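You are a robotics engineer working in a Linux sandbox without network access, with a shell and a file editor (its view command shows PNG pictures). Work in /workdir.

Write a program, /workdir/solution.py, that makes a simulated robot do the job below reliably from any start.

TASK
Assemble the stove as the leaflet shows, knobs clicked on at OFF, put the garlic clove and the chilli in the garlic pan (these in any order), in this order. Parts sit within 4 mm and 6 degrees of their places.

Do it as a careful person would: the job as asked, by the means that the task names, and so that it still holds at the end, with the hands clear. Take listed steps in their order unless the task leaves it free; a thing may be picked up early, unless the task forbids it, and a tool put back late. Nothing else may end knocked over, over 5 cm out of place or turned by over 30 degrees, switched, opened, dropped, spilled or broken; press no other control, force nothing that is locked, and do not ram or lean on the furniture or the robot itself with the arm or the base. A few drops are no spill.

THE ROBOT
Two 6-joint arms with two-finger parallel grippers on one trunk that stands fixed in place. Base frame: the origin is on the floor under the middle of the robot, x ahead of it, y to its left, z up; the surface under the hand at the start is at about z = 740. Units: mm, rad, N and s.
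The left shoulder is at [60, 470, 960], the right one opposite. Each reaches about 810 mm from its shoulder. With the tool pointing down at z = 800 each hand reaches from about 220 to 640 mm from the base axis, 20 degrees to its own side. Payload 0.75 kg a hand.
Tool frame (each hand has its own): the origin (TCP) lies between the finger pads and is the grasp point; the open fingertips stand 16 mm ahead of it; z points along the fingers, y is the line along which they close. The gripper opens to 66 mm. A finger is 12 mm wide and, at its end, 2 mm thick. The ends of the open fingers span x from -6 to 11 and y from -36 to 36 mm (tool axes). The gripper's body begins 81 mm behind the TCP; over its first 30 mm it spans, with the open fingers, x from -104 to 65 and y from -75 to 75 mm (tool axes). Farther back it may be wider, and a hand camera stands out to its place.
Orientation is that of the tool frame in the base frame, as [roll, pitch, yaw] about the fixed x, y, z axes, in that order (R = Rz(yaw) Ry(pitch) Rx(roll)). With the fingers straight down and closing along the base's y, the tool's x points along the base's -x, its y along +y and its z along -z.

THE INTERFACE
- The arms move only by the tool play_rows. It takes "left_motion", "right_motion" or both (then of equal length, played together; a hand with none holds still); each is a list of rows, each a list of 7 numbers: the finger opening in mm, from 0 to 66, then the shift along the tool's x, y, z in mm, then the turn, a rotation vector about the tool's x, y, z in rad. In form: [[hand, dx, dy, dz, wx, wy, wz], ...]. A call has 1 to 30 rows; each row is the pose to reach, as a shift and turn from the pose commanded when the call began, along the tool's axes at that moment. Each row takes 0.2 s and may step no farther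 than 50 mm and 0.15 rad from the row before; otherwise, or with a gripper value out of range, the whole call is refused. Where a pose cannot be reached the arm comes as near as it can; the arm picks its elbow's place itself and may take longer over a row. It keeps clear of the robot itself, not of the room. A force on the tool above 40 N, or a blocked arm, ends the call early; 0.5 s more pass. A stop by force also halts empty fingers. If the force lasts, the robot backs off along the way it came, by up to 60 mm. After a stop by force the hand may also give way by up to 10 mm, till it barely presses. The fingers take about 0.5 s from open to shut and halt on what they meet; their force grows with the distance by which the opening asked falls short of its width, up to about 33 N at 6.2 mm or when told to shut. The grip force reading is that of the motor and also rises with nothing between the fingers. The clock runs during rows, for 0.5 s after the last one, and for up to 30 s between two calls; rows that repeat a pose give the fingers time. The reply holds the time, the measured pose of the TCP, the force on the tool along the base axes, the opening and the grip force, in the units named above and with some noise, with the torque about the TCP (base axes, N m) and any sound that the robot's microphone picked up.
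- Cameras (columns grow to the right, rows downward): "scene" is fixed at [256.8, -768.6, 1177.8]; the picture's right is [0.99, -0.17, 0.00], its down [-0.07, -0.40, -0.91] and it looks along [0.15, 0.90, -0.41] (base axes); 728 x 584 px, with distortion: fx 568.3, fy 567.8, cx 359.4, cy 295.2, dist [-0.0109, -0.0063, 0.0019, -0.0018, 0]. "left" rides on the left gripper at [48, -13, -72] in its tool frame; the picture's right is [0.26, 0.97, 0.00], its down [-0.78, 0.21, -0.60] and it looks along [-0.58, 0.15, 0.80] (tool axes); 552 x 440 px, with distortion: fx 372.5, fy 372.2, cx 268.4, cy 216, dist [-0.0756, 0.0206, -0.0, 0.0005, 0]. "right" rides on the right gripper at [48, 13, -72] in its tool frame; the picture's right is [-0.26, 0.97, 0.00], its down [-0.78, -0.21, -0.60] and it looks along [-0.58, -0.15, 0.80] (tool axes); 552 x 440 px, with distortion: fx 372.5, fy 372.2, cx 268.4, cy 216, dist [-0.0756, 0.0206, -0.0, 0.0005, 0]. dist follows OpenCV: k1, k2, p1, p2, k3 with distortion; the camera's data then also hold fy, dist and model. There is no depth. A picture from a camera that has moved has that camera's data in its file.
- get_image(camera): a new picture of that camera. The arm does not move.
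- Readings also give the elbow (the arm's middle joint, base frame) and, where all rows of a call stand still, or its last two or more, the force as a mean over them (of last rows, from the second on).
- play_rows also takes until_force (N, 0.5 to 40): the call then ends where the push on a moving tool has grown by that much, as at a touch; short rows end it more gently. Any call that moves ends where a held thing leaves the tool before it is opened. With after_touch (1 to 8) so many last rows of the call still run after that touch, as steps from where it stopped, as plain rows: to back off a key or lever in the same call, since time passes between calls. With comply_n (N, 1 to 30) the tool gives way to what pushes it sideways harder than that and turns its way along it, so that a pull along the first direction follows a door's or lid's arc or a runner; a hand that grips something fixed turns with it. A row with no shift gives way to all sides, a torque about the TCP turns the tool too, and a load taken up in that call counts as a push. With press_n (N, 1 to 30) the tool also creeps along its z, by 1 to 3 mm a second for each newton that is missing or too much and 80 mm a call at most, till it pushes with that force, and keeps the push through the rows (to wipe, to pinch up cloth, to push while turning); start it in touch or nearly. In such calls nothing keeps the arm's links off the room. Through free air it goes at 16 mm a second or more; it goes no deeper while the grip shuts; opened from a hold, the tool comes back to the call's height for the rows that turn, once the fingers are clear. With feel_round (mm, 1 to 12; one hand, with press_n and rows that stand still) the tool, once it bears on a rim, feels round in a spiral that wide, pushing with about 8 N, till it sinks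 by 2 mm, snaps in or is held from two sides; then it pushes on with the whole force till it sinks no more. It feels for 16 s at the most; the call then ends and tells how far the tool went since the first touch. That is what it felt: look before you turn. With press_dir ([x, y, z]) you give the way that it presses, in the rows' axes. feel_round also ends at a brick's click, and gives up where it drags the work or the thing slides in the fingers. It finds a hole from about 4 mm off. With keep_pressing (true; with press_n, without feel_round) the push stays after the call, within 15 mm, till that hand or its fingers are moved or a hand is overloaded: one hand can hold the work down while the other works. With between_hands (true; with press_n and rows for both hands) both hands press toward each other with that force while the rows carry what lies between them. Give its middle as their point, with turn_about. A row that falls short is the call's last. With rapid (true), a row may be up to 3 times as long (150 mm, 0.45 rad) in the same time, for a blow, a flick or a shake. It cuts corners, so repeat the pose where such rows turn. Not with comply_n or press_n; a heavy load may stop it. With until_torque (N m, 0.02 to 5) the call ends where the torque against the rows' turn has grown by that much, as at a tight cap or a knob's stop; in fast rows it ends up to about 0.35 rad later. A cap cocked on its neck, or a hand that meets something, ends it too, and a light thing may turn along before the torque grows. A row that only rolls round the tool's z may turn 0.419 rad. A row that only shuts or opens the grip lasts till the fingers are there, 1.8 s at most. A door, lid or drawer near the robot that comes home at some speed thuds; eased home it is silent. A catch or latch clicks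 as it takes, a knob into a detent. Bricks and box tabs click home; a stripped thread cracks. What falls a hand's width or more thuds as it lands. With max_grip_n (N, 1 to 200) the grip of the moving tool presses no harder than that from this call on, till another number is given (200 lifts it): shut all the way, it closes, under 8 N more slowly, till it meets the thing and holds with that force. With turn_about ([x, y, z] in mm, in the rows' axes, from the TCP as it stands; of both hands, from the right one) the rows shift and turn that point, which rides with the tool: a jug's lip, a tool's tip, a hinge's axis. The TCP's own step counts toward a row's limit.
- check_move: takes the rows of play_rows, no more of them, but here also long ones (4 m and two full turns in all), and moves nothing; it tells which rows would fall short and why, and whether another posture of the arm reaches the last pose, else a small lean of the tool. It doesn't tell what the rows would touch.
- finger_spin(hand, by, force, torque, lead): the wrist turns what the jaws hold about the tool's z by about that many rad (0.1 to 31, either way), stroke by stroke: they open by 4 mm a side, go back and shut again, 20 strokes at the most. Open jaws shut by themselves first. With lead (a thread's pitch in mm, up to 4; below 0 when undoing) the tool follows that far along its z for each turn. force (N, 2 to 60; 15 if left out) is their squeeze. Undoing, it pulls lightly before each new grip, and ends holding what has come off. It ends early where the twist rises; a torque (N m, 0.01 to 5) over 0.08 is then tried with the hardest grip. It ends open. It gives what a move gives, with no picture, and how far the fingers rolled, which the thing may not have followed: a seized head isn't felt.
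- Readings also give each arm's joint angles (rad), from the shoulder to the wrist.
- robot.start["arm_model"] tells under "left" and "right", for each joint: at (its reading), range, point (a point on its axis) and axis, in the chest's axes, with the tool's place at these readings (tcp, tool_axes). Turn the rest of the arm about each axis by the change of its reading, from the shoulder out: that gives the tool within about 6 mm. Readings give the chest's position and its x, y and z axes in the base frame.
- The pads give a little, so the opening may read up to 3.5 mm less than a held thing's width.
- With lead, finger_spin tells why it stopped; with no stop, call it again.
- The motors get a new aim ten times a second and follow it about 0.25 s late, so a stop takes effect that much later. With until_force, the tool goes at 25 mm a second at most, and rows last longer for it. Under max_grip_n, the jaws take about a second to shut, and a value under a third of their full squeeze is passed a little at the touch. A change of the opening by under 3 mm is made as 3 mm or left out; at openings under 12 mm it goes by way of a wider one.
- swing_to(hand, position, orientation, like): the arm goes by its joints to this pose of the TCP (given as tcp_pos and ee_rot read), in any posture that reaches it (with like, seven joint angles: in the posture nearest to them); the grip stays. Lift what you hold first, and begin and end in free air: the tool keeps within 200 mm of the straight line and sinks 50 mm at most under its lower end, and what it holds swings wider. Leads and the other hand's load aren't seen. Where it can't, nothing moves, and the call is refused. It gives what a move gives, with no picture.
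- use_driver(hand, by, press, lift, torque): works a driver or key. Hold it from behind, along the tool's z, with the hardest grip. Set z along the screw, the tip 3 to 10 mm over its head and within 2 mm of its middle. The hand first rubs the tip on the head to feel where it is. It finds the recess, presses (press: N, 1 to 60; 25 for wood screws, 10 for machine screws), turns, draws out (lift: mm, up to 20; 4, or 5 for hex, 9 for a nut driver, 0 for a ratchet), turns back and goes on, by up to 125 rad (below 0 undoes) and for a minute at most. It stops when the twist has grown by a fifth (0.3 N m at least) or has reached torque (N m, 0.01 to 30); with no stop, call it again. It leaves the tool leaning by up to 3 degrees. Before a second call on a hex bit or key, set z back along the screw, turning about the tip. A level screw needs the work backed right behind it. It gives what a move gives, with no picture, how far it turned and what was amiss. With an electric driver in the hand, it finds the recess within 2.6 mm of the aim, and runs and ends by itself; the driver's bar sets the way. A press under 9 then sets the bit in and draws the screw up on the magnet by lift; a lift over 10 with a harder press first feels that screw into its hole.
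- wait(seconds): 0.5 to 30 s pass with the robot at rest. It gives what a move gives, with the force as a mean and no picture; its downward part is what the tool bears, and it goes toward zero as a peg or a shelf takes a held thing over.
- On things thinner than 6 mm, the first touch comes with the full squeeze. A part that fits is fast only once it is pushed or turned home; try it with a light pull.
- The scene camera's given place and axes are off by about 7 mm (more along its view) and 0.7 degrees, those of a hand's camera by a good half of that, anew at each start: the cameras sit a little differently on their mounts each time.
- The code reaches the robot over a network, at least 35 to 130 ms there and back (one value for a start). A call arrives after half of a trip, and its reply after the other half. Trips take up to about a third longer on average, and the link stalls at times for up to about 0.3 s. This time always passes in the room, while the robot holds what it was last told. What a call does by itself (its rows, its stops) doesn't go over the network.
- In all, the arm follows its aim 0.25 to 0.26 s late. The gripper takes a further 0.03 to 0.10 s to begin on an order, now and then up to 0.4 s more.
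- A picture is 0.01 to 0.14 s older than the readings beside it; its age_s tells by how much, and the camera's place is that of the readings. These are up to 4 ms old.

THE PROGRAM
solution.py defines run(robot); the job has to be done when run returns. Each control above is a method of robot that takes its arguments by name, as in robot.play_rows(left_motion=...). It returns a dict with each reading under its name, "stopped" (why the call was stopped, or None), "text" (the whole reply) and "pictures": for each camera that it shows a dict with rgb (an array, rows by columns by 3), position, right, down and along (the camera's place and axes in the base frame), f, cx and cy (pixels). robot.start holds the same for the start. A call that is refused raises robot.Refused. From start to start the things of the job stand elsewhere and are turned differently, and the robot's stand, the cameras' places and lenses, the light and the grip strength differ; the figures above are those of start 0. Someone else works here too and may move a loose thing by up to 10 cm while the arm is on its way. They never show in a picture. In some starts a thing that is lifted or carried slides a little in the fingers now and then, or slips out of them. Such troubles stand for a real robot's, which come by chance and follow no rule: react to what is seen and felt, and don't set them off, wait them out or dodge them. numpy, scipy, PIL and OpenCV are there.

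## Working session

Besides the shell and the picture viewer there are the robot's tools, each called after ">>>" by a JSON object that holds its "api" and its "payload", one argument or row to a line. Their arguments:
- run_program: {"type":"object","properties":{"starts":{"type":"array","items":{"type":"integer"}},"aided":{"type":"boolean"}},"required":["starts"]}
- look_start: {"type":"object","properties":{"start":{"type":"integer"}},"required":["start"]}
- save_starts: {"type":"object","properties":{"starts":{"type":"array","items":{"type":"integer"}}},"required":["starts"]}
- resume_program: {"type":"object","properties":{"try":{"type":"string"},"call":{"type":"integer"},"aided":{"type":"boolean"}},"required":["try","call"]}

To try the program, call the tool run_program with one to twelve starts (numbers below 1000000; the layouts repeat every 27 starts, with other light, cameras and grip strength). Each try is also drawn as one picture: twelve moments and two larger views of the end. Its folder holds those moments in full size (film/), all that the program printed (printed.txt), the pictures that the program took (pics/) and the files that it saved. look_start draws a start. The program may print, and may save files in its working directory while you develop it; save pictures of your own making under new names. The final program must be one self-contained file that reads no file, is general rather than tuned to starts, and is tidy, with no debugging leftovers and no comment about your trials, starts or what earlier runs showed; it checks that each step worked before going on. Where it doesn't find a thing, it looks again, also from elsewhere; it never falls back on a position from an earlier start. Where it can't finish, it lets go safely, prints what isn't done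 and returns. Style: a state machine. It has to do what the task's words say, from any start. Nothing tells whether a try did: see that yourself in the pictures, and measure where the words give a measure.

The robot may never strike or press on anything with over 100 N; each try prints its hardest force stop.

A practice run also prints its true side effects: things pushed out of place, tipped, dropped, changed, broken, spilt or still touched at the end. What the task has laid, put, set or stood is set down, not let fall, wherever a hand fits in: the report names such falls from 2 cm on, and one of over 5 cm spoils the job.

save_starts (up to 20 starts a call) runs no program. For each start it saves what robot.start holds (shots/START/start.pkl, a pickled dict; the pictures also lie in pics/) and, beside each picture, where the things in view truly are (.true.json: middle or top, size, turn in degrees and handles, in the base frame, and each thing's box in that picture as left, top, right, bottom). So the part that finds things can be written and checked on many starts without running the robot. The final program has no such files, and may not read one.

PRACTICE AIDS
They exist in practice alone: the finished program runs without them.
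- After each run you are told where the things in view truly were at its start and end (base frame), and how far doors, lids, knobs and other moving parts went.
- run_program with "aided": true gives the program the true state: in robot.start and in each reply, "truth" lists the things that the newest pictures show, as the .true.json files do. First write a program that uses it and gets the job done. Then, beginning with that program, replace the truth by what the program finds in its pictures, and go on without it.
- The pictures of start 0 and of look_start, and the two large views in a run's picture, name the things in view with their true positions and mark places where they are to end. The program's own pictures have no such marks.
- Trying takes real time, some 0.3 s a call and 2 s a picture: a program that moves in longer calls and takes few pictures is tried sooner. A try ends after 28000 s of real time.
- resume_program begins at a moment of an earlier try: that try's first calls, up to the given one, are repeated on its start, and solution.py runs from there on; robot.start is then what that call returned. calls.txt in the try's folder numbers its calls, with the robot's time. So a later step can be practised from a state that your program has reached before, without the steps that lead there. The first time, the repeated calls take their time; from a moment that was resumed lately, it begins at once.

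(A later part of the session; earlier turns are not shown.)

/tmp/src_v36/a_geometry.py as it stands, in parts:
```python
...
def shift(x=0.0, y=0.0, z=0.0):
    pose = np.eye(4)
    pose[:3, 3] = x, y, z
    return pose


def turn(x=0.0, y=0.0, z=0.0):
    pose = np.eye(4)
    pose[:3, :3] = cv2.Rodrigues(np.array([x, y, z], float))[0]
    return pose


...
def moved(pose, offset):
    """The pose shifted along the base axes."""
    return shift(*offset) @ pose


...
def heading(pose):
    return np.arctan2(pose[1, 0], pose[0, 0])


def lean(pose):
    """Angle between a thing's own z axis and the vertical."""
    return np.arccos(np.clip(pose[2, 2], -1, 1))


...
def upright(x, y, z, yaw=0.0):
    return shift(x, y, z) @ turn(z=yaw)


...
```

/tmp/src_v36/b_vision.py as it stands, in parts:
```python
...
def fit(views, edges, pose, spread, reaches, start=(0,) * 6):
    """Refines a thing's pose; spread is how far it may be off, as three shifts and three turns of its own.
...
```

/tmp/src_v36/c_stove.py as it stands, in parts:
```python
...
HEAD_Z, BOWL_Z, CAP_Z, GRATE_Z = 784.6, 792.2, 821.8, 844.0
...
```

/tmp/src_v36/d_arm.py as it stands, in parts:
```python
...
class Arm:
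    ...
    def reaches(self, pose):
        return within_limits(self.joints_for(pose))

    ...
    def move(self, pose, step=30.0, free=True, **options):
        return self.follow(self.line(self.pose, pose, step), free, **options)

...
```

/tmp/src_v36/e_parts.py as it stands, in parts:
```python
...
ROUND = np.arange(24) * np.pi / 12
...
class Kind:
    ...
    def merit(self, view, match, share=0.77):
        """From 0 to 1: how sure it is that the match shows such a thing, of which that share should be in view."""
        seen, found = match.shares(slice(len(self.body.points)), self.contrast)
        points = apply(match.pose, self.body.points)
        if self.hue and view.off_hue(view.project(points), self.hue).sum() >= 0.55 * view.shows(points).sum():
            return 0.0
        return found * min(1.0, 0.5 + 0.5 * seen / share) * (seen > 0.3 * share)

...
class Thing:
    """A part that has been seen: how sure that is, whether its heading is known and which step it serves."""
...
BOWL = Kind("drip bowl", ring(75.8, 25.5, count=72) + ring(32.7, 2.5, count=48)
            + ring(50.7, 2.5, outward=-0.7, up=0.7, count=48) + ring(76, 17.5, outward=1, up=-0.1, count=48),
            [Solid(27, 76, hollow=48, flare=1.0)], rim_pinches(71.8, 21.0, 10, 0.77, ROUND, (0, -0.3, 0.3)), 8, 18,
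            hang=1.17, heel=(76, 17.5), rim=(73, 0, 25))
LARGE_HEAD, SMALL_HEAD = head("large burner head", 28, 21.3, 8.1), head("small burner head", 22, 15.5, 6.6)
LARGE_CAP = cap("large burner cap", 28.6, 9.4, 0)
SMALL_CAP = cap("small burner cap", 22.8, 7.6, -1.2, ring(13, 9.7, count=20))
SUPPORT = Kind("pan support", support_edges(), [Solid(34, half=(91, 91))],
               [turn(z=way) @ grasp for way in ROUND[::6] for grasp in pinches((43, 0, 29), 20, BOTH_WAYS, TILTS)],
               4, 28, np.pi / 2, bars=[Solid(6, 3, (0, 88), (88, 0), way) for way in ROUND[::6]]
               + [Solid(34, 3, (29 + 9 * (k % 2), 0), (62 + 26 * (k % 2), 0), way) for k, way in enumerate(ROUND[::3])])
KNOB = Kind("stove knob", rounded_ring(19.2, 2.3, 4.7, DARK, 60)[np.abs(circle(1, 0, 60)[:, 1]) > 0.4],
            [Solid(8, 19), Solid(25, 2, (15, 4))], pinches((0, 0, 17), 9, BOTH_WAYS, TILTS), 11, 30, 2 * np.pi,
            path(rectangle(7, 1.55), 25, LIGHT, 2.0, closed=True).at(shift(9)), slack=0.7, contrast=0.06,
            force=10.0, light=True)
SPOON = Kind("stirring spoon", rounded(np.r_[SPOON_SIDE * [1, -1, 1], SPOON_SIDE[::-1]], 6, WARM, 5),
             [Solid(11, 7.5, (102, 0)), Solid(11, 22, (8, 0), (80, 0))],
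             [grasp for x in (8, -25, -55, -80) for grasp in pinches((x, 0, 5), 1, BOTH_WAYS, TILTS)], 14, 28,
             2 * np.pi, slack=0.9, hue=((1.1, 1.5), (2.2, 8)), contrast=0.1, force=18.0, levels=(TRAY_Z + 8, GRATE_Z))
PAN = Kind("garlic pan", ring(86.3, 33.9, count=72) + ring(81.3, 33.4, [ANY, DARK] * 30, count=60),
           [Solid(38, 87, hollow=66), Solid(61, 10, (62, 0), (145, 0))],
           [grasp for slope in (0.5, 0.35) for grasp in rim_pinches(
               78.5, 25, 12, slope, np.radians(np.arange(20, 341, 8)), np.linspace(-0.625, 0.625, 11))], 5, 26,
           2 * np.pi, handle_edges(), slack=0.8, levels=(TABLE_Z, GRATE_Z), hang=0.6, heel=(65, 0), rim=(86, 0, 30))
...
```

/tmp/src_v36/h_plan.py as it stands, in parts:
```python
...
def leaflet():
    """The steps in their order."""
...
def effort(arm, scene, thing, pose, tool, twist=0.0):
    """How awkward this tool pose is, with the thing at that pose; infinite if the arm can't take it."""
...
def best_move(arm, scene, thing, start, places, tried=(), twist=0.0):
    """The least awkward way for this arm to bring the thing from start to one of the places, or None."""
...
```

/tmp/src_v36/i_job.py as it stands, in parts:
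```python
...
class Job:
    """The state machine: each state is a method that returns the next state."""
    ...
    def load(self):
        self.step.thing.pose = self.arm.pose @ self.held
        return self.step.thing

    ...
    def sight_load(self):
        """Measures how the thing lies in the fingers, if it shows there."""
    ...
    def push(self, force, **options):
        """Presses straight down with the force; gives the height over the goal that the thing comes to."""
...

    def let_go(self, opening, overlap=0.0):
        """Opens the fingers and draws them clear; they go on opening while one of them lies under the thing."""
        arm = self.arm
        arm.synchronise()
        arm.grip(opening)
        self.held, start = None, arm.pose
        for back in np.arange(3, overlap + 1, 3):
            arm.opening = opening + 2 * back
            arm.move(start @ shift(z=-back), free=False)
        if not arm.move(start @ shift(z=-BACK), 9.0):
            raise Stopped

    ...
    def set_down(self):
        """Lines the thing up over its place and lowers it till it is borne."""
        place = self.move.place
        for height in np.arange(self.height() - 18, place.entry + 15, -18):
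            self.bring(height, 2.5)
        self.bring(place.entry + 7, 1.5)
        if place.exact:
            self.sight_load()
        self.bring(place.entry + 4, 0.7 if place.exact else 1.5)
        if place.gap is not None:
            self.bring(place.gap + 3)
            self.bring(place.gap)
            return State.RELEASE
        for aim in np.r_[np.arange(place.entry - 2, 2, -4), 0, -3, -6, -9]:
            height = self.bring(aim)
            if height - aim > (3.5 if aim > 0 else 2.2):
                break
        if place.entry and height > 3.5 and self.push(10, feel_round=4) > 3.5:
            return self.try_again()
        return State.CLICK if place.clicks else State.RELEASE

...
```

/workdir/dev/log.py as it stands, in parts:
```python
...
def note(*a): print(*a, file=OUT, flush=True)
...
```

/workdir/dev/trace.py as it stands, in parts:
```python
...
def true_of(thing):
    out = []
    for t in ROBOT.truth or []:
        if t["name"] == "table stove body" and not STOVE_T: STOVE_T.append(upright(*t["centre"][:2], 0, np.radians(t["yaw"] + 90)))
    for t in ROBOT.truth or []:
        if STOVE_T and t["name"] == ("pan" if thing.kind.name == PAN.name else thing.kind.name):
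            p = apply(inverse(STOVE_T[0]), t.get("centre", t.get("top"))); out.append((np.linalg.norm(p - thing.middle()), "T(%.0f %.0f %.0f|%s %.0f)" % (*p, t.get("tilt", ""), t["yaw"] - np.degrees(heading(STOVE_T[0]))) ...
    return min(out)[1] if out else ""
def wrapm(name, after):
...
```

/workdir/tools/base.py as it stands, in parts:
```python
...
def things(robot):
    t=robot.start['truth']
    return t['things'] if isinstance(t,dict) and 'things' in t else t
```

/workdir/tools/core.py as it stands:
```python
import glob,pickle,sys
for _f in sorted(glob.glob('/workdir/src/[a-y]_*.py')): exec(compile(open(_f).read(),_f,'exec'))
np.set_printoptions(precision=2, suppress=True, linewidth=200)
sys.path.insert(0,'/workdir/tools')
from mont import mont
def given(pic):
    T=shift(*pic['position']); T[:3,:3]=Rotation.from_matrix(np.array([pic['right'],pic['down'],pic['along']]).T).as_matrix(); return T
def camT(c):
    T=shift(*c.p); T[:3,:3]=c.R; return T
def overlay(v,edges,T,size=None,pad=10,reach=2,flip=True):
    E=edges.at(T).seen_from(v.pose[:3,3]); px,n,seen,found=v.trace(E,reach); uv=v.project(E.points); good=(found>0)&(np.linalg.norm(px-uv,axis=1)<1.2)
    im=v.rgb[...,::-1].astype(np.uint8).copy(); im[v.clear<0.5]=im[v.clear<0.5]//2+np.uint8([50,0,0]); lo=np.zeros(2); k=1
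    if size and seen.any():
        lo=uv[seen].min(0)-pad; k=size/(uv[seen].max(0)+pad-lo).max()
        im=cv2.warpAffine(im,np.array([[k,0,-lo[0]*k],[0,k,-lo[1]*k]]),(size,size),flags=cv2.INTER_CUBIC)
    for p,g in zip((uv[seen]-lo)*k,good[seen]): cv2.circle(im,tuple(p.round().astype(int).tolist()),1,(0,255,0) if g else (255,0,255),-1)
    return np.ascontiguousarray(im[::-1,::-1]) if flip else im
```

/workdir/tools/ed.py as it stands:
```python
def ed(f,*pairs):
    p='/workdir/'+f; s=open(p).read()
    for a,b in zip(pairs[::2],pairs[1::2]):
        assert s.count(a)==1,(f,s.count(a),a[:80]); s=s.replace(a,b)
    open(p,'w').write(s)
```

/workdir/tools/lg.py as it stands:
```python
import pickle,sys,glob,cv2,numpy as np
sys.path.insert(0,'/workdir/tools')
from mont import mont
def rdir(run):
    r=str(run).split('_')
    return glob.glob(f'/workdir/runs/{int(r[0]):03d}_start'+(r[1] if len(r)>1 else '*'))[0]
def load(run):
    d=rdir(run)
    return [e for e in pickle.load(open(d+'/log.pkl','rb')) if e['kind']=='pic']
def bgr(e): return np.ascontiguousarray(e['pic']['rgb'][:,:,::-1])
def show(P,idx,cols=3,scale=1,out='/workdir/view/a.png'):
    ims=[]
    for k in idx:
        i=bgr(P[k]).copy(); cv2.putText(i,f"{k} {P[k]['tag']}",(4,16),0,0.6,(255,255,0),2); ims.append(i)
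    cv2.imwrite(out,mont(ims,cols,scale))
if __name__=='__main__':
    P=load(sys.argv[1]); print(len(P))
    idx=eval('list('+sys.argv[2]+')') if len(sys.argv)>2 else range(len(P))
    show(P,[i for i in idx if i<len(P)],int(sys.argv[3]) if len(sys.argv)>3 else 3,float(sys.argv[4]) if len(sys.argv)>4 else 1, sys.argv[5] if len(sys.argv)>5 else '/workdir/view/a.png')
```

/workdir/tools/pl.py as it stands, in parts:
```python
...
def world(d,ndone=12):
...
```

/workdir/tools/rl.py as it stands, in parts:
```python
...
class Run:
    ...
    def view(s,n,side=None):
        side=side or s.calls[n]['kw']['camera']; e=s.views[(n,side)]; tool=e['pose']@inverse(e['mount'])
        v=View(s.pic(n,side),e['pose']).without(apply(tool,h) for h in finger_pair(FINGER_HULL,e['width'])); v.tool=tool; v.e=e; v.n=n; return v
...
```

```bash
cd /workdir/tools; export OMP_NUM_THREADS=1; cat > t110.py <<'E'
import re,glob,sys
import numpy as np
kind=sys.argv[1]; rows=[]
for f in sorted(glob.glob('/workdir/runs/03[0-6]_start*/out.txt')):
    on=False; last=None; feel=False; prev=None
    for l in open(f):
        m=re.match(r'#\d+ t=\d+ PLAN (.*) try \d+ (\w+) .* to \(([-\d.]+) ([-\d.]+) ([-\d.]+)',l)
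        if m: on=kind in m.group(1) and abs(float(m.group(3))-35)<1; name=m.group(1)[:5]; last=None; feel=False; arm=m.group(2)[0]; seq=[]
        if not on: continue
        m=re.match(r'\s+#(\d+) bring (-?\d+): \(([-\d. ]+)\|',l)
        if m: last=(int(m.group(2)),*map(float,m.group(3).split())); seq.append(last)
        if 'since the first touch' in l or 'feel' in l or 'play_rows' in l and 'STOP' not in l: feel=True
        m=re.match(r'\s+#(\d+) track .*?\] (?:NONE )?([\d.]+) \(([-\d. ]+)\|([-\d.]+) ([-\d.]+) .*T\(([-\d ]+)\|(\d+)',l)
        if m and last:
            rows.append((f.split('/')[-2][1:],m.group(1),name,arm,last,feel,float(m.group(2)),round(np.hypot(float(m.group(4)),float(m.group(5))),1),m.group(3),m.group(6),int(m.group(7)))); last=None
print(len(rows))
h=np.array([r[4][3] for r in rows]); print('final height pct',np.percentile(h,[5,25,50,75,90,95,99]))
for r in sorted(rows,key=lambda r:-r[4][3])[:22]: print(r)
print('tilted'); [print(r) for r in rows if r[-1]>1]
print('measured tilt pct',np.percentile([r[7] for r in rows if r[-1]<=1],[50,90,95,99,100]))
E
python t110.py "cap on"
```

```text
99
final height pct [-1.95  -0.     0.8    2.55   4.22   4.71   8.604]
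('33_start127', '332', 'small', 'l', (5, 1.7, -0.4, 8.8), True, 0.83, np.float64(2.1), '34.3 -130.6 822.1', '35 -132 827', 0)
('34_start148', '430', 'small', 'l', (5, 0.7, -2.1, 8.6), True, 0.87, np.float64(1.3), '35.9 -130.1 821.8', '35 -130 827', 0)
('34_start140', '339', 'small', 'l', (0, 0.7, -1.4, 5.1), True, 0.84, np.float64(0.9), '34.9 -130.5 822.2', '34 -131 827', 0)
('33_start116', '346', 'small', 'l', (0, 0.6, -0.8, 4.9), True, 0.85, np.float64(1.1), '36.1 -129.9 821.7', '35 -130 827', 0)
('36_start169', '343', 'small', 'l', (0, 2.8, -2.5, 4.8), True, 0.81, np.float64(1.2), '34.6 -130.0 821.6', '36 -130 827', 0)
('35_start135', '348', 'small', 'l', (0, 0.6, -1.3, 4.7), True, 0.74, np.float64(1.2), '33.7 -128.9 822.2', '34 -130 827', 0)
('35_start157', '342', 'small', 'l', (0, 1.8, -1.6, 4.7), True, 0.79, np.float64(1.6), '34.6 -129.2 821.6', '35 -130 827', 0)
('36_start180', '317', 'small', 'r', (0, 2.1, 0.3, 4.5), True, 0.89, np.float64(1.1), '35.8 -128.9 822.3', '36 -129 827', 0)
('34_start146', '337', 'small', 'l', (0, 1.7, -1.3, 4.3), True, 0.7, np.float64(1.5), '36.1 -130.2 821.6', '36 -130 827', 0)
('36_start198', '347', 'small', 'l', (0, 1.6, -0.3, 4.3), True, 0.78, np.float64(1.3), '35.9 -129.9 821.7', '37 -130 827', 0)
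('33_start119', '344', 'small', 'l', (0, 1.3, -1.0, 4.2), True, 0.84, np.float64(0.9), '35.2 -131.6 821.8', '36 -130 827', 0)
('34_start150', '377', 'small', 'l', (0, 0.9, -0.6, 4.1), True, 0.75, np.float64(3.3), '34.1 -129.6 822.1', '35 -130 827', 0)
('33_start117', '728', 'small', 'l', (0, 1.0, -1.3, 4.0), True, 0.76, np.float64(1.5), '35.8 -129.0 821.8', '37 -129 827', 0)
('33_start124', '451', 'large', 'l', (0, 1.8, -0.7, 3.8), True, 0.92, np.float64(1.4), '33.7 129.9 822.9', '34 129 827', 0)
('36_start179', '323', 'small', 'l', (0, 1.7, -2.2, 3.8), True, 0.8, np.float64(0.1), '36.2 -130.4 821.8', '37 -131 827', 0)
('34_start141', '349', 'small', 'l', (0, 1.5, -1.5, 3.5), True, 0.86, np.float64(1.3), '34.7 -130.5 821.6', '36 -131 827', 0)
('35_start136', '321', 'small', 'r', (0, 0.8, 1.0, 3.5), False, 0.9, np.float64(1.2), '34.5 -130.1 821.7', '35 -130 827', 0)
('35_start153', '337', 'small', 'r', (0, -0.1, 0.8, 3.4), False, 0.93, np.float64(1.0), '35.5 -130.8 822.6', '36 -130 827', 0)
('34_start141', '303', 'large', 'l', (0, 1.6, -1.4, 3.3), False, 0.83, np.float64(1.7), '34.8 130.1 821.6', '36 130 827', 0)
('34_start147', '289', 'large', 'l', (0, 1.6, 0.3, 3.1), False, 0.87, np.float64(1.8), '37.4 130.9 821.8', '37 131 830', 6)
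('35_start137', '336', 'small', 'l', (0, 1.2, -1.5, 2.8), False, 0.86, np.float64(0.6), '35.7 -130.3 821.7', '35 -131 827', 0)
('35_start172', '341', 'small', 'l', (0, 0.2, 0.3, 2.8), False, 0.79, np.float64(1.1), '35.8 -129.3 823.7', '36 -129 827', 0)
tilted
('34_start147', '289', 'large', 'l', (0, 1.6, 0.3, 3.1), False, 0.87, np.float64(1.8), '37.4 130.9 821.8', '37 131 830', 6)
('36_start169', '313', 'large', 'l', (0, 2.2, -0.0, 2.3), False, 0.87, np.float64(2.2), '37.3 130.2 821.8', '37 130 830', 6)
measured tilt pct [1.4   1.9   2.02  2.436 3.3  ]
```

```bash
cd /workdir; sed -n 110,205p src/d_arm.py; sed -n 1,3p runs/036_start185/out.txt | cut -c1-1500
```

```text
            step = to_vector(inverse(forward(self.mirror, last)) @ forward(self.mirror, command))
            count = int(max(np.linalg.norm(step[:3]) / 42, np.linalg.norm(step[3:]) / 0.13)) + 1
            steps += list(np.linspace(last, command, count + 1)[1:])
            last = command
        for first in range(0, len(steps), 30):
            chunk = steps[first:first + 30]
            origin = inverse(forward(self.mirror, self.command))
            rows = [[self.opening] + to_vector(origin @ forward(self.mirror, step)).tolist() for step in chunk]
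            self.read(self.robot.play_rows(**{self.side + "_motion": rows}, **options))
            self.command = chunk[-1]
            cut_short = self.reply["stopped"] or "out of reach" in self.reply["text"]
            if cut_short or "press_n" in options:
                self.command, self.in_step = self.joints - self.sag(self.joints), False
                return not cut_short
        return True

    def synchronise(self):
        """Makes the commanded pose known again, by a swing to where the arm already is."""
        if not self.in_step:
            command = self.joints - self.sag(self.joints)
            pose = forward(self.mirror, command)
            try:
                self.read(self.robot.swing_to(hand=self.side, position=pose[:3, 3].tolist(),
                                              orientation=Rotation.from_matrix(pose[:3, :3]).as_euler("xyz").tolist()))
            except self.robot.Refused:
                return
            self.command, self.in_step = command, not self.reply["stopped"]

    def follow(self, poses, free=True, **options):
        """One row for each pose; in free air the sag and friction that show at the end are learnt."""
        resting, ways, commands = self.joints, np.zeros(6), []
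        for pose in poses:
            joints = self.joints_near(pose, resting)
            moving = np.abs(joints - resting) > 0.0015
            ways, resting = np.where(moving, np.sign(joints - resting), ways), np.where(moving, joints, resting)
            commands.append(resting - self.sag(resting) + ways * self.friction)
        done = self.play(commands + commands[-1:], **options)
        if done and free:
            miss = self.pose[:3, 3] - poses[-1][:3, 3]
            force = self.calibration.foot[:3, :3] @ self.reply[self.side + "_contact_force"]
            if np.linalg.norm(miss) > 6 and force @ unit(miss) > 9:
                return False
            surprise = np.clip(self.joints - resting, -0.02, 0.02) * np.abs(ways) * self.in_step
            self.extra_sag += 0.4 * surprise
            self.friction = np.clip(self.friction - 0.12 * surprise * ways, 0.001, 0.02)
        return done

    def line(self, start, end, step=30.0):
        change = to_vector(inverse(start) @ end)
        count = int(max(np.linalg.norm(change[:3]) / step, np.linalg.norm(change[3:]) / (step * 0.004))) + 1
        return [blend(start, end, (k + 1) / count) for k in range(count)]

    def move(self, pose, step=30.0, free=True, **options):
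        return self.follow(self.line(self.pose, pose, step), free, **options)

    def settle(self, pose, tolerance=0.8, point=(0, 0, TIPS_Z), tries=5):
        """Moves till this point of the tool lies within the tolerance of where the pose has it."""
        for _ in range(tries):
            if np.linalg.norm(apply(self.pose, point) - apply(pose, point)) < tolerance:
                break
            if not self.move(pose, 15.0):
                return False
        return True

    def grip(self, opening, force=200.0):
        """Opens or shuts the fingers with the arm at rest."""
        if self.opening > 0:
            self.empty_sag = self.extra_sag.copy()
        self.opening, self.extra_sag = float(opening), self.empty_sag.copy()
        return self.play([self.joints - self.sag(self.joints)] * 4, max_grip_n=force)

    def picture(self):
        """A new picture, with the joint readings that belong to it."""
        picture = self.robot.get_image(camera=self.side)["pictures"][self.side]
        tool = given_pose(picture) @ inverse(self.given_mount)
        self.joints = backward(self.mirror, tool)
        return picture

    @property
    def given_mount(self):
        start = self.robot.start
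        tool = shift(*start[self.side + "_tcp_pos"])
        tool[:3, :3] = Rotation.from_euler("xyz", start[self.side + "_ee_rot"]).as_matrix()
        return inverse(tool) @ given_pose(start["pictures"][self.side])

    def view(self, picture, joints):
        tool = self.drift @ self.calibration.tool(joints)
        return View(picture, tool @ self.calibration.mount).without(
            apply(tool, hull) for hull in finger_pair(FINGER_HULL, self.width))


def given_pose(picture):
    pose = shift(*picture["position"])
    axes = np.array([picture["right"], picture["down"], picture["along"]]).T
    pose[:3, :3] = Rotation.from_matrix(axes).as_matrix()
    return pose
CAL left [  1.   -3.5  -0.4 -84.4 -18.6  84.6] [-0.7  1.7  6.6] (444.0 354.2 3.3|-0.0 0.2 6)
CAL right [  0.3  -1.8   3.6 -30.6 -21.7 -13.6] [ 0.7 -3.4 -0.5] (442.7 338.6 -0.1|0.2 0.1 4)
SURVEY [] large burner head 0.91 (-126.0 -315.7 744.2|-0.1 -0.1 -0); small burner cap 0.96 (-135.0 -395.3 744.5|-0.1 0.0 0); garlic clove 1.00 (26.3 -498.2 744.1|-0.1 0.1 -29); drip bowl 0.99 (-7.5 -373.3 742.8|0.0 -0.3 0); stove knob 1.00 (-151.4 -534.0 743.4|-0.0 -0.0 -46); stove knob 0.98 (-144.3 -469.1 744.5|-0.1 -0.2 18); drip bowl 0.98 (163.2 -392.9 741.9|0.1 -0.2 0); large burner cap 0.97 (-44.0 -488.4 743.9|-0.0 -0.0 -0); stirring spoon 0.94 (92.8 -569.5 751.3|0.1 -0.0 -6); stirring spoon 0.60 (-17.7 -557.4 752.1|-0.0 0.0 174); garlic clove 0.66 (13.8 -550.1 744.0|-0.0 -0.0 -51); garlic clove 0.64 (208.8 -538.9 744.4|-0.0 0.0 157); small burner head 0.89 (190.2 -517.7 742.6|0.0 0.0 -0); garlic clove 0.63 (332.2 -243.6 744.2|-0.0 -0.0 34); garlic clove 0.61 (250.3 -504.4 744.3|0.0 -0.0 -116); chilli 0.99 (108.9 -508.0 744.4|-0.0 -0.0 -2); pan support 0.85 (-5.6 387.0 742.5|0.0 0.2 86); pan support 0.93 (202.0 371.0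 742.0|-0.0 0.2 86); garlic pan 0.75 (255.7 -179.8 738.8|0.2 -0.6 85)
```

```bash
cd /workdir/tools; export OMP_NUM_THREADS=1; cat > t111.py <<'E'
from rl import *
import re
out=[]; ims=[]
for d in sorted(glob.glob('/workdir/runs/03[456]_start*'))[int(sys.argv[1])::2]:
    r=None; on=None; last=None
    for l in open(d+'/out.txt'):
        m=re.match(r'#\d+ t=\d+ PLAN (.*) try \d+ (\w+) .* to \(([-\d.]+) ([-\d.]+) ([-\d.]+)',l)
        if m: on=('cap on' in m.group(1) and abs(float(m.group(3))-35)<1) and m.group(1)[:5]; last=None
        if on and 'bring' in l: last=1
        m=re.match(r'\s+#(\d+) track d\[([-\d. ]+)\] ([\d.]+) \(([-\d. ]+)\|.*T\(([-\d ]+)\|(\d+)',l)
        if on and m and last:
            last=None; r=r or Run(d.split('/')[-1][1:3]+'_'+d.split('start')[1]); v=r.view(int(m.group(1))); k=LARGE_CAP if on=='large' else SMALL_CAP
            pose=upright(*np.array(m.group(4).split(),float)[:2],CAP_Z,0); res=[]
            for way in (None,*ROUND[::3]):
                p=pose if way is None else pose@turn(z=way)@shift(0,-k.radius)@turn(x=0.1)@shift(0,k.radius)
                mt=fit([v],k.edges,p,(2,2,0.3,0.003,0.003,1e-4),k.reaches(v,p,3)[:3].tolist()+[1.5]); res.append((k.merit(v,mt),mt.pose))
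            j=1+np.argmax([x[0] for x in res[1:]])
            print(r.start,on,m.group(6),'flat %.2f tilted %.2f'%(res[0][0],res[j][0]),'diff %.2f'%(res[j][0]-res[0][0]),j)
            if m.group(6)!='0' or len(ims)<4: ims+= [overlay(v,k.edges,res[0][1],350),overlay(v,k.edges,res[j][1],350)]
cv2.imwrite(f'../view/t111_{sys.argv[1]}.png',np.hstack(ims[-4:]))
E
(python t111.py 0 > /tmp/a.txt 2>&1 & python t111.py 1 > /tmp/b.txt 2>&1; wait); cat /tmp/a.txt /tmp/b.txt | sort -k9 -g | tail -12;  cat /tmp/a.txt /tmp/b.txt | wc -l; python - <<'E'
import cv2,numpy as np
cv2.imwrite('../view/t111.png',np.vstack([cv2.imread(f'../view/t111_{k}.png') for k in (0,1)]))
E
```

```text
169 large 6 flat 0.75 tilted 0.90 diff 0.15 2
186 large 0 flat 0.72 tilted 0.87 diff 0.15 1
143 small 0 flat 0.50 tilted 0.66 diff 0.16 3
199 small 0 flat 0.57 tilted 0.73 diff 0.16 8
177 large 0 flat 0.52 tilted 0.68 diff 0.17 2
136 large 0 flat 0.55 tilted 0.73 diff 0.18 2
166 large 0 flat 0.52 tilted 0.69 diff 0.18 1
179 large 0 flat 0.57 tilted 0.74 diff 0.18 2
138 large 0 flat 0.71 tilted 0.90 diff 0.19 8
151 large 0 flat 0.62 tilted 0.82 diff 0.20 2
158 small 0 flat 0.34 tilted 0.54 diff 0.20 1
172 small 0 flat 0.48 tilted 0.70 diff 0.22 4
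72
```

View /workdir/view/t111.png

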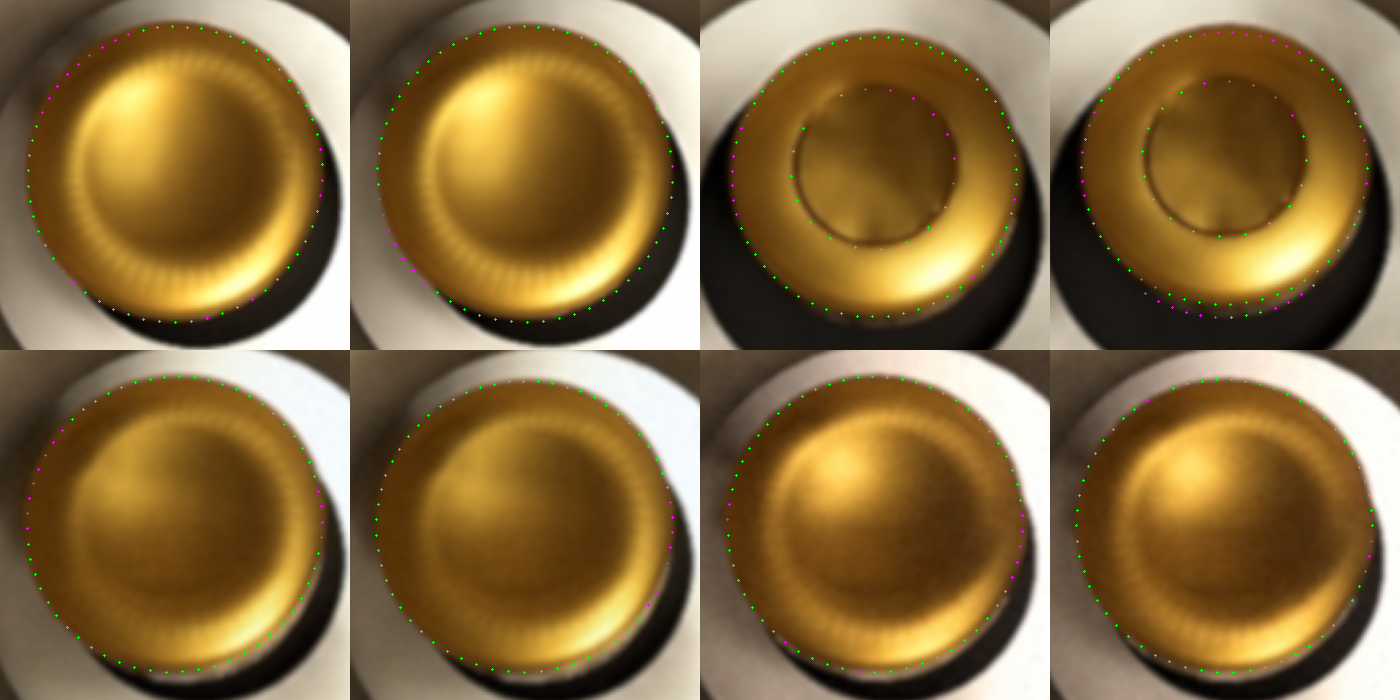

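```bash
cd /workdir; cat dev/offset.py dev/upto.py; cat dev/trace.py | cut -c1-220
```

```text
RNG = np.random.default_rng(int(time.time() * 1000)); OFF = set()
_set_down = Job.set_down
def set_down(self):
    if self.step.kind.rim and self.move.place.exact and self.step not in OFF:
        OFF.add(self.step); a = RNG.uniform(0, 6.28); d = RNG.uniform(12, 17)
        self.move.goal = moved(self.move.goal, (d * np.cos(a), d * np.sin(a), 0)) @ turn(z=RNG.uniform(-0.15, 0.15)); note("OFFSET", P(self.move.goal))
    return _set_down(self)
Job.set_down = set_down
def _missing(self):
    kinds = [step.kind for step in self.steps]
    known = [thing.kind.name for thing in self.scene.things if thing.headed]
    return [kind for kind in dict.fromkeys(kinds) if known.count(kind.name) < kinds.count(kind)]
def tweak(job): job.steps = job.steps[:8]
def P(T, ref=None):
    p = T[:3, 3] - (ref[:3, 3] if ref is not None else 0); t = np.degrees(T[:2, 2])
    return "(%.1f %.1f %.1f|%.1f %.1f %.0f)" % (*p, *t, np.degrees(wrap(heading(T) - (heading(ref) if ref is not None else 0))))
STOVE_T = []
def true_of(thing):
    out = []
    for t in ROBOT.truth or []:
        if t["name"] == "table stove body" and not STOVE_T: STOVE_T.append(upright(*t["centre"][:2], 0, np.radians(t["yaw"] + 90)))
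    for t in ROBOT.truth or []:
        if STOVE_T and t["name"] == ("pan" if thing.kind.name == PAN.name else thing.kind.name):
            p = apply(inverse(STOVE_T[0]), t.get("centre", t.get("top"))); out.append((np.linalg.norm(p - thing.middle()), "T(%.0f %.0f %.0f|%s %.0f)" % (*p, t.get("tilt", ""), t["yaw"] - np.degrees(heading(STOVE_T[0])))
    return min(out)[1] if out else ""
def wrapm(name, after):
    f = getattr(Job, name)
    def g(self, *a, **k):
        n = ROBOT.n + 1
        try: r = f(self, *a, **k)
        except (Stopped, ROBOT.Refused) as e: note("#%d" % ROBOT.n, name, "EXC", repr(e)[:200]); raise
        except Exception: note(traceback.format_exc()); raise
        after(self, n, r, *a); return r
    setattr(Job, name, g)
def snap(self, tag, thing=None):
    LOG.append(dict(t="mark", n=ROBOT.n, tag=tag, kind=thing.kind.name if thing else None, guise=thing and [g is thing.kind for g in thing.kind.guises].index(True), pose=thing.pose.copy() if thing else None, held=self.he
SNAPS = {}
def _plan(self, n, r):
    m = self.move
    if r is State.APPROACH: note("#%d t=%.0f PLAN %s try %d %s cost %.1f tilt %.0f from %s to %s" % (ROBOT.n, ROBOT.clock, self.step.name, self.step.tries, m.arm.side, m.cost, np.degrees(lean(self.step.thing.pose @ m.gra
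    else: note("#%d PLAN ->" % ROBOT.n, r, self.step and self.step.name)
wrapm("plan", _plan)
wrapm("survey", lambda s, n, r: note("SURVEY", [k.name for k in s.missing()], "; ".join("%s %.2f%s %s" % (t.kind.name, t.merit, "" if t.headed else "?", P(t.pose)) for t in s.scene.things)))
wrapm("calibrate", lambda s, n, r: [note("CAL", a.side, a.calibration.errors[:6] * 1e3, a.calibration.errors[18:21], P(inverse(a.calibration.foot))) for a in s.arms])
wrapm("calibrate", lambda s, n, r: LOG.append(dict(t="cal", **{a.side: (a.calibration.origin, a.calibration.errors) for a in s.arms})))
def _look(s, n, v, *a):
    [e for e in LOG if e["t"] == "view"][-1].update(pose=v.pose); s._d = "d%s" % (s.arm.pose[:3, 3] - s.arm.calibration.tool(s.arm.joints)[:3, 3]); true_of(Thing(BOWL, np.eye(4)))
wrapm("look", _look)
_near = Kind.near
def near(self, view, frame, pose, spread, *a):
    r = _near(self, view, frame, pose, spread, *a); LOG.append(dict(t="near", n=view.n, kind=self.name, guise=[g is self for g in self.guises].index(True), frame=frame, pose=pose, spread=spread, out=r.pose, merit=r.merit
Kind.near = near
def _track(s, n, r, view, thing, *a):
    note("   #%d track" % ROBOT.n, s._d, "%.2f%s %s was %s" % (r.merit, "" if r.headed else "?", P(r.pose), P(thing.pose, r.pose)) if r else "NONE %.2f " % SNAPS["m"] + P(thing.pose), true_of(thing)); snap(s, "track", r 
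wrapm("track", _track)
wrapm("sight_load", lambda s, n, r: (note("   #%d load" % ROBOT.n, s._d, "%.2f" % SNAPS["m"], "" if SNAPS["m"] > SURE else "UNSEEN", "slid", P(s.move.grasp @ s.held), "at", P(s.load().pose), true_of(s.step.thing), "w", s
wrapm("grasp", lambda s, n, r: note("   #%d grasp" % ROBOT.n, r.name, "w", s.arm.width, s.arm.reply[s.arm.side + "_grasp_force"], P(s.move.grasp @ s.held) if s.held is not None else "MISSED"))
wrapm("bring", lambda s, n, r, h, *a: note("     #%d bring %.0f:" % (ROBOT.n, h), P(s.arm.pose @ s.resting(), s.move.goal), s.arm.reply[s.arm.side + "_contact_force"]))
wrapm("push", lambda s, n, r, h, *a: note("     #%d push %.0f:" % (ROBOT.n, h), P(s.arm.pose @ s.resting(), s.move.goal), s.arm.reply[s.arm.side + "_contact_force"]))
wrapm("check", lambda s, n, r: note("   CHECK", "done" if s.step.done else "FAILED " + r.name, "%.2f" % s.step.misfit(s.step.thing)))
for _n in ("seek", "recover", "review", "centre", "try_again"): wrapm(_n, lambda s, n, r, _n=_n: note("#%d" % n, _n.upper(), r.name, s.step and s.step.thing and P(s.step.thing.pose)))
def D(t): return "g%d %.2f%s mid(%.0f %.0f %.0f) lean %.0f" % ([g is t.kind for g in t.kind.guises].index(True), t.merit, "" if t.headed else "?", *t.middle(), np.degrees(lean(t.pose)))
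wrapm("examine", lambda s, n, r, g: (note("  #%d EXAMINE" % n, D(g), "->", r and D(r), true_of(r or g)), snap(s, "examine", r or g)))
for _n in ("travel",): wrapm(_n, lambda *a: None)
_follow = Arm.follow
def follow(self, poses, free=True, **k):
    r = _follow(self, poses, free, **k); miss = self.pose[:3, 3] - poses[-1][:3, 3]
    force = self.calibration.foot[:3, :3] @ self.reply[self.side + "_contact_force"]
    LOG.append(dict(t="follow", n=ROBOT.n, free=free, ok=r, miss=miss, force=force))
    if not r: note("  #%d blocked" % ROBOT.n, miss, force)
    return r
Arm.follow = follow
def main(robot):
    job = Job(robot); tweak(job); job.run()
def tweak(job): pass
def run(robot): dev(main, robot)
wrapm("relocate", lambda s, n, r: note("#%d RELOCATE" % n, r, P(inverse(s.arms[0].calibration.origin))))
wrapm("look", lambda s, n, r, *a: None)
GOALS = {"drip bowl": [(35, 130, 805), (35, -130, 805)], "large burner head": [(35, 130, 807)], "small burner head": [(35, -130, 807)], "large burner cap": [(35, 130, 827)], "small burner cap": [(35, -130, 827)],
         "pan support": [(35, 130, 827, 0, 90), (35, -130, 827, 0, 90)], "stove knob": [(-104, 130, 823, 0, 360), (-104, -130, 823, 0, 360)], "stirring spoon": [(0, 0, 816, 0, 360)], "pan": [(35, -130, 848, -35, 360)],
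         "garlic clove": [(35, -130, 856)], "chilli": [(35, -130, 856)]}
def judge():
    ROBOT.get_image(camera="scene"); last = {}
    for e in LOG:
        if e["t"] == "call":
            now = {}
            for t in e["o"].get("truth") or []: now.setdefault(t["name"], []).append(t)
            for name, ts in now.items():
                c = lambda t: np.array(t.get("centre", t.get("top")))
                old = sorted(last.get(name, []), key=lambda o: -min(np.linalg.norm(c(o) - c(t)) for t in ts))
                last[name] = (ts + old)[:max(len(ts), len(GOALS.get(name, [0])))]
    if not last: return
    b = last["table stove body"][0]; S = upright(*b["centre"][:2], 0, np.radians(b["yaw"] + 90)); bad = []; worst = 0
    for name, goals in GOALS.items():
        for g in goals:
            d, t = min(((apply(inverse(S), t.get("centre", t.get("top"))) - g[:3], t) for t in last.get(name, [])), key=lambda a: np.linalg.norm(a[0]), default=(np.ones(3) * 999, {}))
            yaw = wrap(t.get("yaw", 0) - b["yaw"] - g[3], g[4]) if len(g) > 3 else 0
            food = name in ("garlic clove", "chilli"); off = np.linalg.norm(d) if not food else max(np.hypot(*d[:2]) / 14, abs(d[2]) / 2); worst = max(worst, off * (not food))
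            if off > 4 or not food and np.hypot(yaw, t.get("tilt") or 0) > 6: bad.append("%s %s yaw %.0f tilt %s" % (name, d.round(), yaw, t.get("tilt")))
    note("JUDGE", "BAD " + "; ".join(bad) if bad else "OK", "worst %.1f" % worst, "stove", apply(inverse(STOVE_T[0]), b["centre"])[:2], "t=%.0f" % ROBOT.clock)
def main(robot):
    job = Job(robot); tweak(job); job.run(); judge()
```

```bash
cd /workdir/tools; export OMP_NUM_THREADS=1; cat > e5.py <<'E'
from ed import ed
ed('src/i_job.py','''        if place.entry and height > 3.5 and self.push(10, feel_round=4) > 3.5:
''','''        if place.entry and self.rides_up(height) and self.rides_up(self.push(10, feel_round=4)):
''','''    def let_go(self''','''    def rides_up(self, height):
        """Whether the held thing has stopped above its seat, or a round one has been tilted in the fingers by it."""
        if height > 3.5 or self.step.kind.period:
            return height > 3.5
        self.sight_load()
        return lean(self.load().pose) > 0.055

    def let_go(self''')
E
python e5.py; cat > ../dev/caps.py <<'E'
def _missing(self):
    kinds = [step.kind for step in leaflet()]
    known = [thing.kind for thing in self.scene.things if thing.headed]
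    return [kind for kind in dict.fromkeys(kinds) if known.count(kind) < kinds.count(kind) and kind is not PAN and kind is not SUPPORT]
Job.missing = _missing
def tweak(job): job.steps = [job.steps[k] for k in (2, 3, 4, 5)]
RNG = np.random.default_rng(int(time.time() * 1000)); CYC = {}
_set_down = Job.set_down
def set_down(self):
    if "cap" in self.step.name and self.move.place.exact:
        a = RNG.uniform(0, 6.28); d = RNG.uniform(1.2, 3.2) * (self.setbacks == 0)
        self.move.goal = moved(self.move.place.pose @ turn(z=heading(self.move.goal)), (d * np.cos(a), d * np.sin(a), 0)); note("OFFSET %.1f along tool" % d, self.arm.pose[:3, :3].T[:2] @ [np.cos(a), np.sin(a), 0])
    return _set_down(self)
Job.set_down = set_down
_check = Job.check
def check(self):
    r = _check(self); s = self.step
    if "cap" in s.name and s.done:
        CYC[s] = CYC.get(s, 0) + 1
        if CYC[s] < (6 if "large" in s.name else 4): s.done = False; s.tries = 0; s.picks = []
    return r
Job.check = check
wrapm("rides_up", lambda s, n, r, h: note("   #%d RIDES" % ROBOT.n, r, "h %.1f lean %.1f" % (h, np.degrees(lean(s.load().pose))), true_of(s.step.thing)))
E
cat > t112.py <<'E'
from pl import *
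d='/workdir/runs/036_start185'
arms,sc,steps,L,b=world(d,1)
for k,p in ((LARGE_HEAD,(-126,-315.7)),(SMALL_CAP,(-135,-395.3)),(KNOB,(-151.4,-534)),(KNOB,(-144.3,-469.1)),(LARGE_CAP,(-44,-488.4)),(SMALL_HEAD,(190,-517.7))): sc.things.append(Thing(k,upright(*p,744,0)))
sc.things.append(Thing(SPOON,upright(92.8,-569.5,751.3,-0.1))); sc.things.append(Thing(PAN,upright(255.7,-179.8,738.8,np.radians(85))))
for pos in ((-7.4,-380.8),(-7.5,-373.3)):
    th=Thing(BOWL,upright(*pos,743.3,0)); sc.things.append(th); step=steps[1]
    for a in arms:
        picks=[effort(a,sc,th,th.pose,th.pose@g) for g in BOWL.grasps]
        print(pos,a.side,'picks',np.isfinite(picks).sum(),round(min(picks),1),[ (m and round(m.cost,1)) for m in (best_move(a,sc,th,th.pose,pl) for pl in (step.places,step.depots))])
    print('onward',(lambda m:m and m.cost)(best_move(arms[0],sc,th,step.depots[0].pose,step.places)))
    a=arms[1]
    for k,g in enumerate(BOWL.grasps):
        e=effort(a,sc,th,th.pose,th.pose@g)
        if np.isfinite(e): print('  ',k//6*15,(0,-.3,.3)[k%6//2],k%2,round(e,1),end=';')
    print(); sc.things.remove(th)
th=Thing(BOWL,step.depots[0].pose)
for a in arms: print(a.side,'at depot',[(k//6*15,(0,-.3,.3)[k%6//2],k%2,round(float(e),1)) for k,g in enumerate(BOWL.grasps) for e in [effort(a,sc,th,th.pose,th.pose@g)] if np.isfinite(e)][:30])
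E
python t112.py; grep -h "PLAN drip" ../runs/0[23]*_start{23,50,77,104,131,158}/out.txt 2>/dev/null | cut -c1-170
```

```text
(-7.4, -380.8) left picks 2 2.0 [np.float64(3.7), np.float64(3.5)]
(-7.4, -380.8) right picks 17 1.4 [np.float64(4.6), np.float64(3.0)]
onward 2.803434771324047
   165 -0.3 0 6.8;   180 0 0 1.4;   180 0 1 2.3;   180 -0.3 0 1.9;   180 -0.3 1 1.9;   195 0 0 1.8;   195 0 1 2.2;   195 0.3 0 1.5;   210 0.3 0 2.1;   225 -0.3 1 1.7;   240 0 0 2.4;   240 0 1 2.2;   240 -0.3 1 1.5;   255 0 0 5.5;   255 0 1 5.0;   270 0.3 0 2.2;   270 0.3 1 2.1;
(-7.5, -373.3) left picks 2 1.9 [np.float64(3.6), np.float64(3.5)]
(-7.5, -373.3) right picks 17 1.5 [np.float64(4.6), np.float64(2.9)]
onward 2.803434771324047
   180 0 0 1.5;   180 0 1 2.3;   180 -0.3 0 1.9;   180 -0.3 1 1.9;   195 0 0 1.6;   195 0 1 2.1;   195 0.3 0 1.5;   225 -0.3 1 1.7;   225 0.3 0 2.3;   225 0.3 1 3.2;   240 0 0 2.1;   240 0 1 1.9;   240 -0.3 1 1.5;   255 0 0 2.7;   255 0 1 2.1;   270 0.3 0 2.2;   270 0.3 1 2.1;
left at depot [(15, -0.3, 0, 1.8), (15, -0.3, 1, 1.8), (30, 0, 0, 1.8), (30, 0, 1, 1.8), (30, -0.3, 0, 1.5), (30, -0.3, 1, 1.6), (45, 0, 0, 1.3), (45, 0, 1, 1.4), (45, -0.3, 0, 1.4), (45, -0.3, 1, 1.5), (60, 0, 0, 1.3), (60, 0, 1, 1.4), (60, -0.3, 0, 1.4), (60, -0.3, 1, 1.6), (60, 0.3, 0, 1.5), (60, 0.3, 1, 1.7), (75, 0, 0, 1.2), (75, 0, 1, 1.5), (75, -0.3, 0, 1.5), (75, -0.3, 1, 1.6), (75, 0.3, 0, 1.4), (75, 0.3, 1, 1.7), (90, 0, 0, 1.3), (90, 0, 1, 1.5), (90, -0.3, 0, 1.6), (90, -0.3, 1, 1.7), (90, 0.3, 0, 1.4), (90, 0.3, 1, 1.8), (105, 0, 0, 1.4), (105, 0, 1, 1.7)]
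right at depot [(180, -0.3, 0, 1.5), (195, 0, 0, 1.4), (195, -0.3, 0, 1.4), (210, 0, 0, 1.2), (210, 0, 1, 1.6), (210, 0.3, 0, 1.6), (210, 0.3, 1, 1.8), (225, 0, 0, 1.4), (225, 0, 1, 1.5), (225, -0.3, 0, 1.7), (225, -0.3, 1, 1.6), (225, 0.3, 0, 1.4), (225, 0.3, 1, 1.5), (240, 0, 0, 1.7), (240, 0, 1, 1.7), (240, -0.3, 0, 1.4), (240, -0.3, 1, 1.2), (240, 0.3, 0, 1.4), (240, 0.3, 1, 1.6), (255, 0, 0, 1.4), (255, 0, 1, 1.2), (255, -0.3, 0, 1.5), (255, -0.3, 1, 1.3), (270, 0, 0, 1.8), (270, 0, 1, 1.2), (270, 0.3, 0, 1.8), (270, 0.3, 1, 1.4), (285, 0.3, 1, 1.2)]
#67 t=188 PLAN drip bowl in the large well try 1 right cost 3.7 tilt 47 from (-6.4 -373.5 743.9|-0.0 -0.0 -0) to (-42.0 -202.0 814.0|0.0 0.0 0)
#94 t=238 PLAN drip bowl in the large well try 2 left cost 2.6 tilt 44 from (-41.3 -201.1 814.0|0.0 0.0 0) to (35.0 130.0 792.2|0.0 0.0 45)
#106 t=270 PLAN drip bowl in the large well try 3 left cost 2.6 tilt 45 from (-43.1 -200.9 816.4|-1.7 -1.0 -0) to (35.0 130.0 792.2|0.0 0.0 30)
#134 t=323 PLAN drip bowl in the small well try 1 left cost 4.3 tilt 44 from (164.2 -393.4 744.1|-0.0 0.2 0) to (35.0 -130.0 792.2|0.0 0.0 60)
#67 t=173 PLAN drip bowl in the large well try 1 right cost 3.7 tilt 47 from (-6.5 -373.4 743.8|-0.0 -0.0 -0) to (-32.0 -197.0 815.0|0.0 0.0 0) 
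#94 t=220 PLAN drip bowl in the large well try 2 left cost 2.6 tilt 44 from (-30.4 -196.5 815.0|0.0 0.0 -0) to (35.0 130.0 792.2|0.0 0.0 30) 
#120 t=267 PLAN drip bowl in the small well try 1 left cost 4.3 tilt 44 from (164.3 -393.5 744.1|-0.0 0.3 0) to (35.0 -130.0 792.2|0.0 0.0 60) 
#67 t=176 PLAN drip bowl in the large well try 1 right cost 3.7 tilt 47 from (-6.8 -373.1 744.0|0.1 -0.1 0) to (-32.0 -197.0 815.0|0.0 0.0 0) 
#97 t=229 PLAN drip bowl in the large well try 2 left cost 2.6 tilt 44 from (-31.8 -196.4 815.0|0.0 0.0 -0) to (35.0 130.0 792.2|0.0 0.0 30) 
#131 t=286 PLAN drip bowl in the small well try 1 left cost 4.3 tilt 44 from (163.9 -393.6 744.3|0.0 0.2 -0) to (35.0 -130.0 792.2|0.0 0.0 60) 
#143 t=320 PLAN drip bowl in the small well try 2 right cost 4.1 tilt 47 from (107.7 -417.5 743.5|0.1 -0.2 -0) to (-32.0 -197.0 815.0|0.0 0.0 0) 
#169 t=365 PLAN drip bowl in the small well try 3 left cost 2.8 tilt 44 from (-31.4 -196.6 815.0|0.0 0.0 -0) to (35.0 -130.0 792.2|0.0 0.0 0) 
#66 t=182 PLAN drip bowl in the large well try 1 right cost 3.8 tilt 47 from (-7.3 -373.4 743.5|-0.1 -0.2 -0) to (-32.0 -197.0 815.0|0.0 0.0 0) 
#93 t=230 PLAN drip bowl in the large well try 2 left cost 2.5 tilt 44 from (-30.5 -195.3 815.0|0.0 0.0 0) to (35.0 130.0 792.2|0.0 0.0 30) 
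#126 t=288 PLAN drip bowl in the small well try 1 left cost 4.2 tilt 44 from (163.8 -391.9 742.9|-0.1 -0.2 -0) to (35.0 -130.0 792.2|0.0 0.0 60) 
#67 t=206 PLAN drip bowl in the large well try 1 right cost 3.8 tilt 47 from (-7.0 -373.0 743.8|-0.2 -0.2 -0) to (-32.0 -197.0 815.0|0.0 0.0 0) 
#91 t=255 PLAN drip bowl in the large well try 2 left cost 2.5 tilt 44 from (-30.5 -196.2 815.0|0.0 0.0 0) to (35.0 130.0 792.2|0.0 0.0 30) 
#123 t=309 PLAN drip bowl in the small well try 1 left cost 4.0 tilt 44 from (163.4 -392.1 743.2|-0.1 -0.1 -0) to (35.0 -130.0 792.2|0.0 0.0 60) 
#67 t=191 PLAN drip bowl in the large well try 1 right cost 3.8 tilt 47 from (-6.7 -373.5 743.0|0.0 -0.1 0) to (-32.0 -197.0 815.0|0.0 0.0 0) 
#97 t=240 PLAN drip bowl in the large well try 2 left cost 2.6 tilt 44 from (-30.8 -196.7 815.0|0.0 0.0 -0) to (35.0 130.0 792.2|0.0 0.0 30) 
#109 t=274 PLAN drip bowl in the large well try 3 left cost 2.5 tilt 42 from (-38.2 -205.0 814.9|-1.3 -1.0 -0) to (35.0 130.0 792.2|0.0 0.0 45) 
#141 t=328 PLAN drip bowl in the small well try 1 left cost 4.1 tilt 44 from (164.0 -392.2 742.5|0.1 -0.1 0) to (35.0 -130.0 792.2|0.0 0.0 60) 
```

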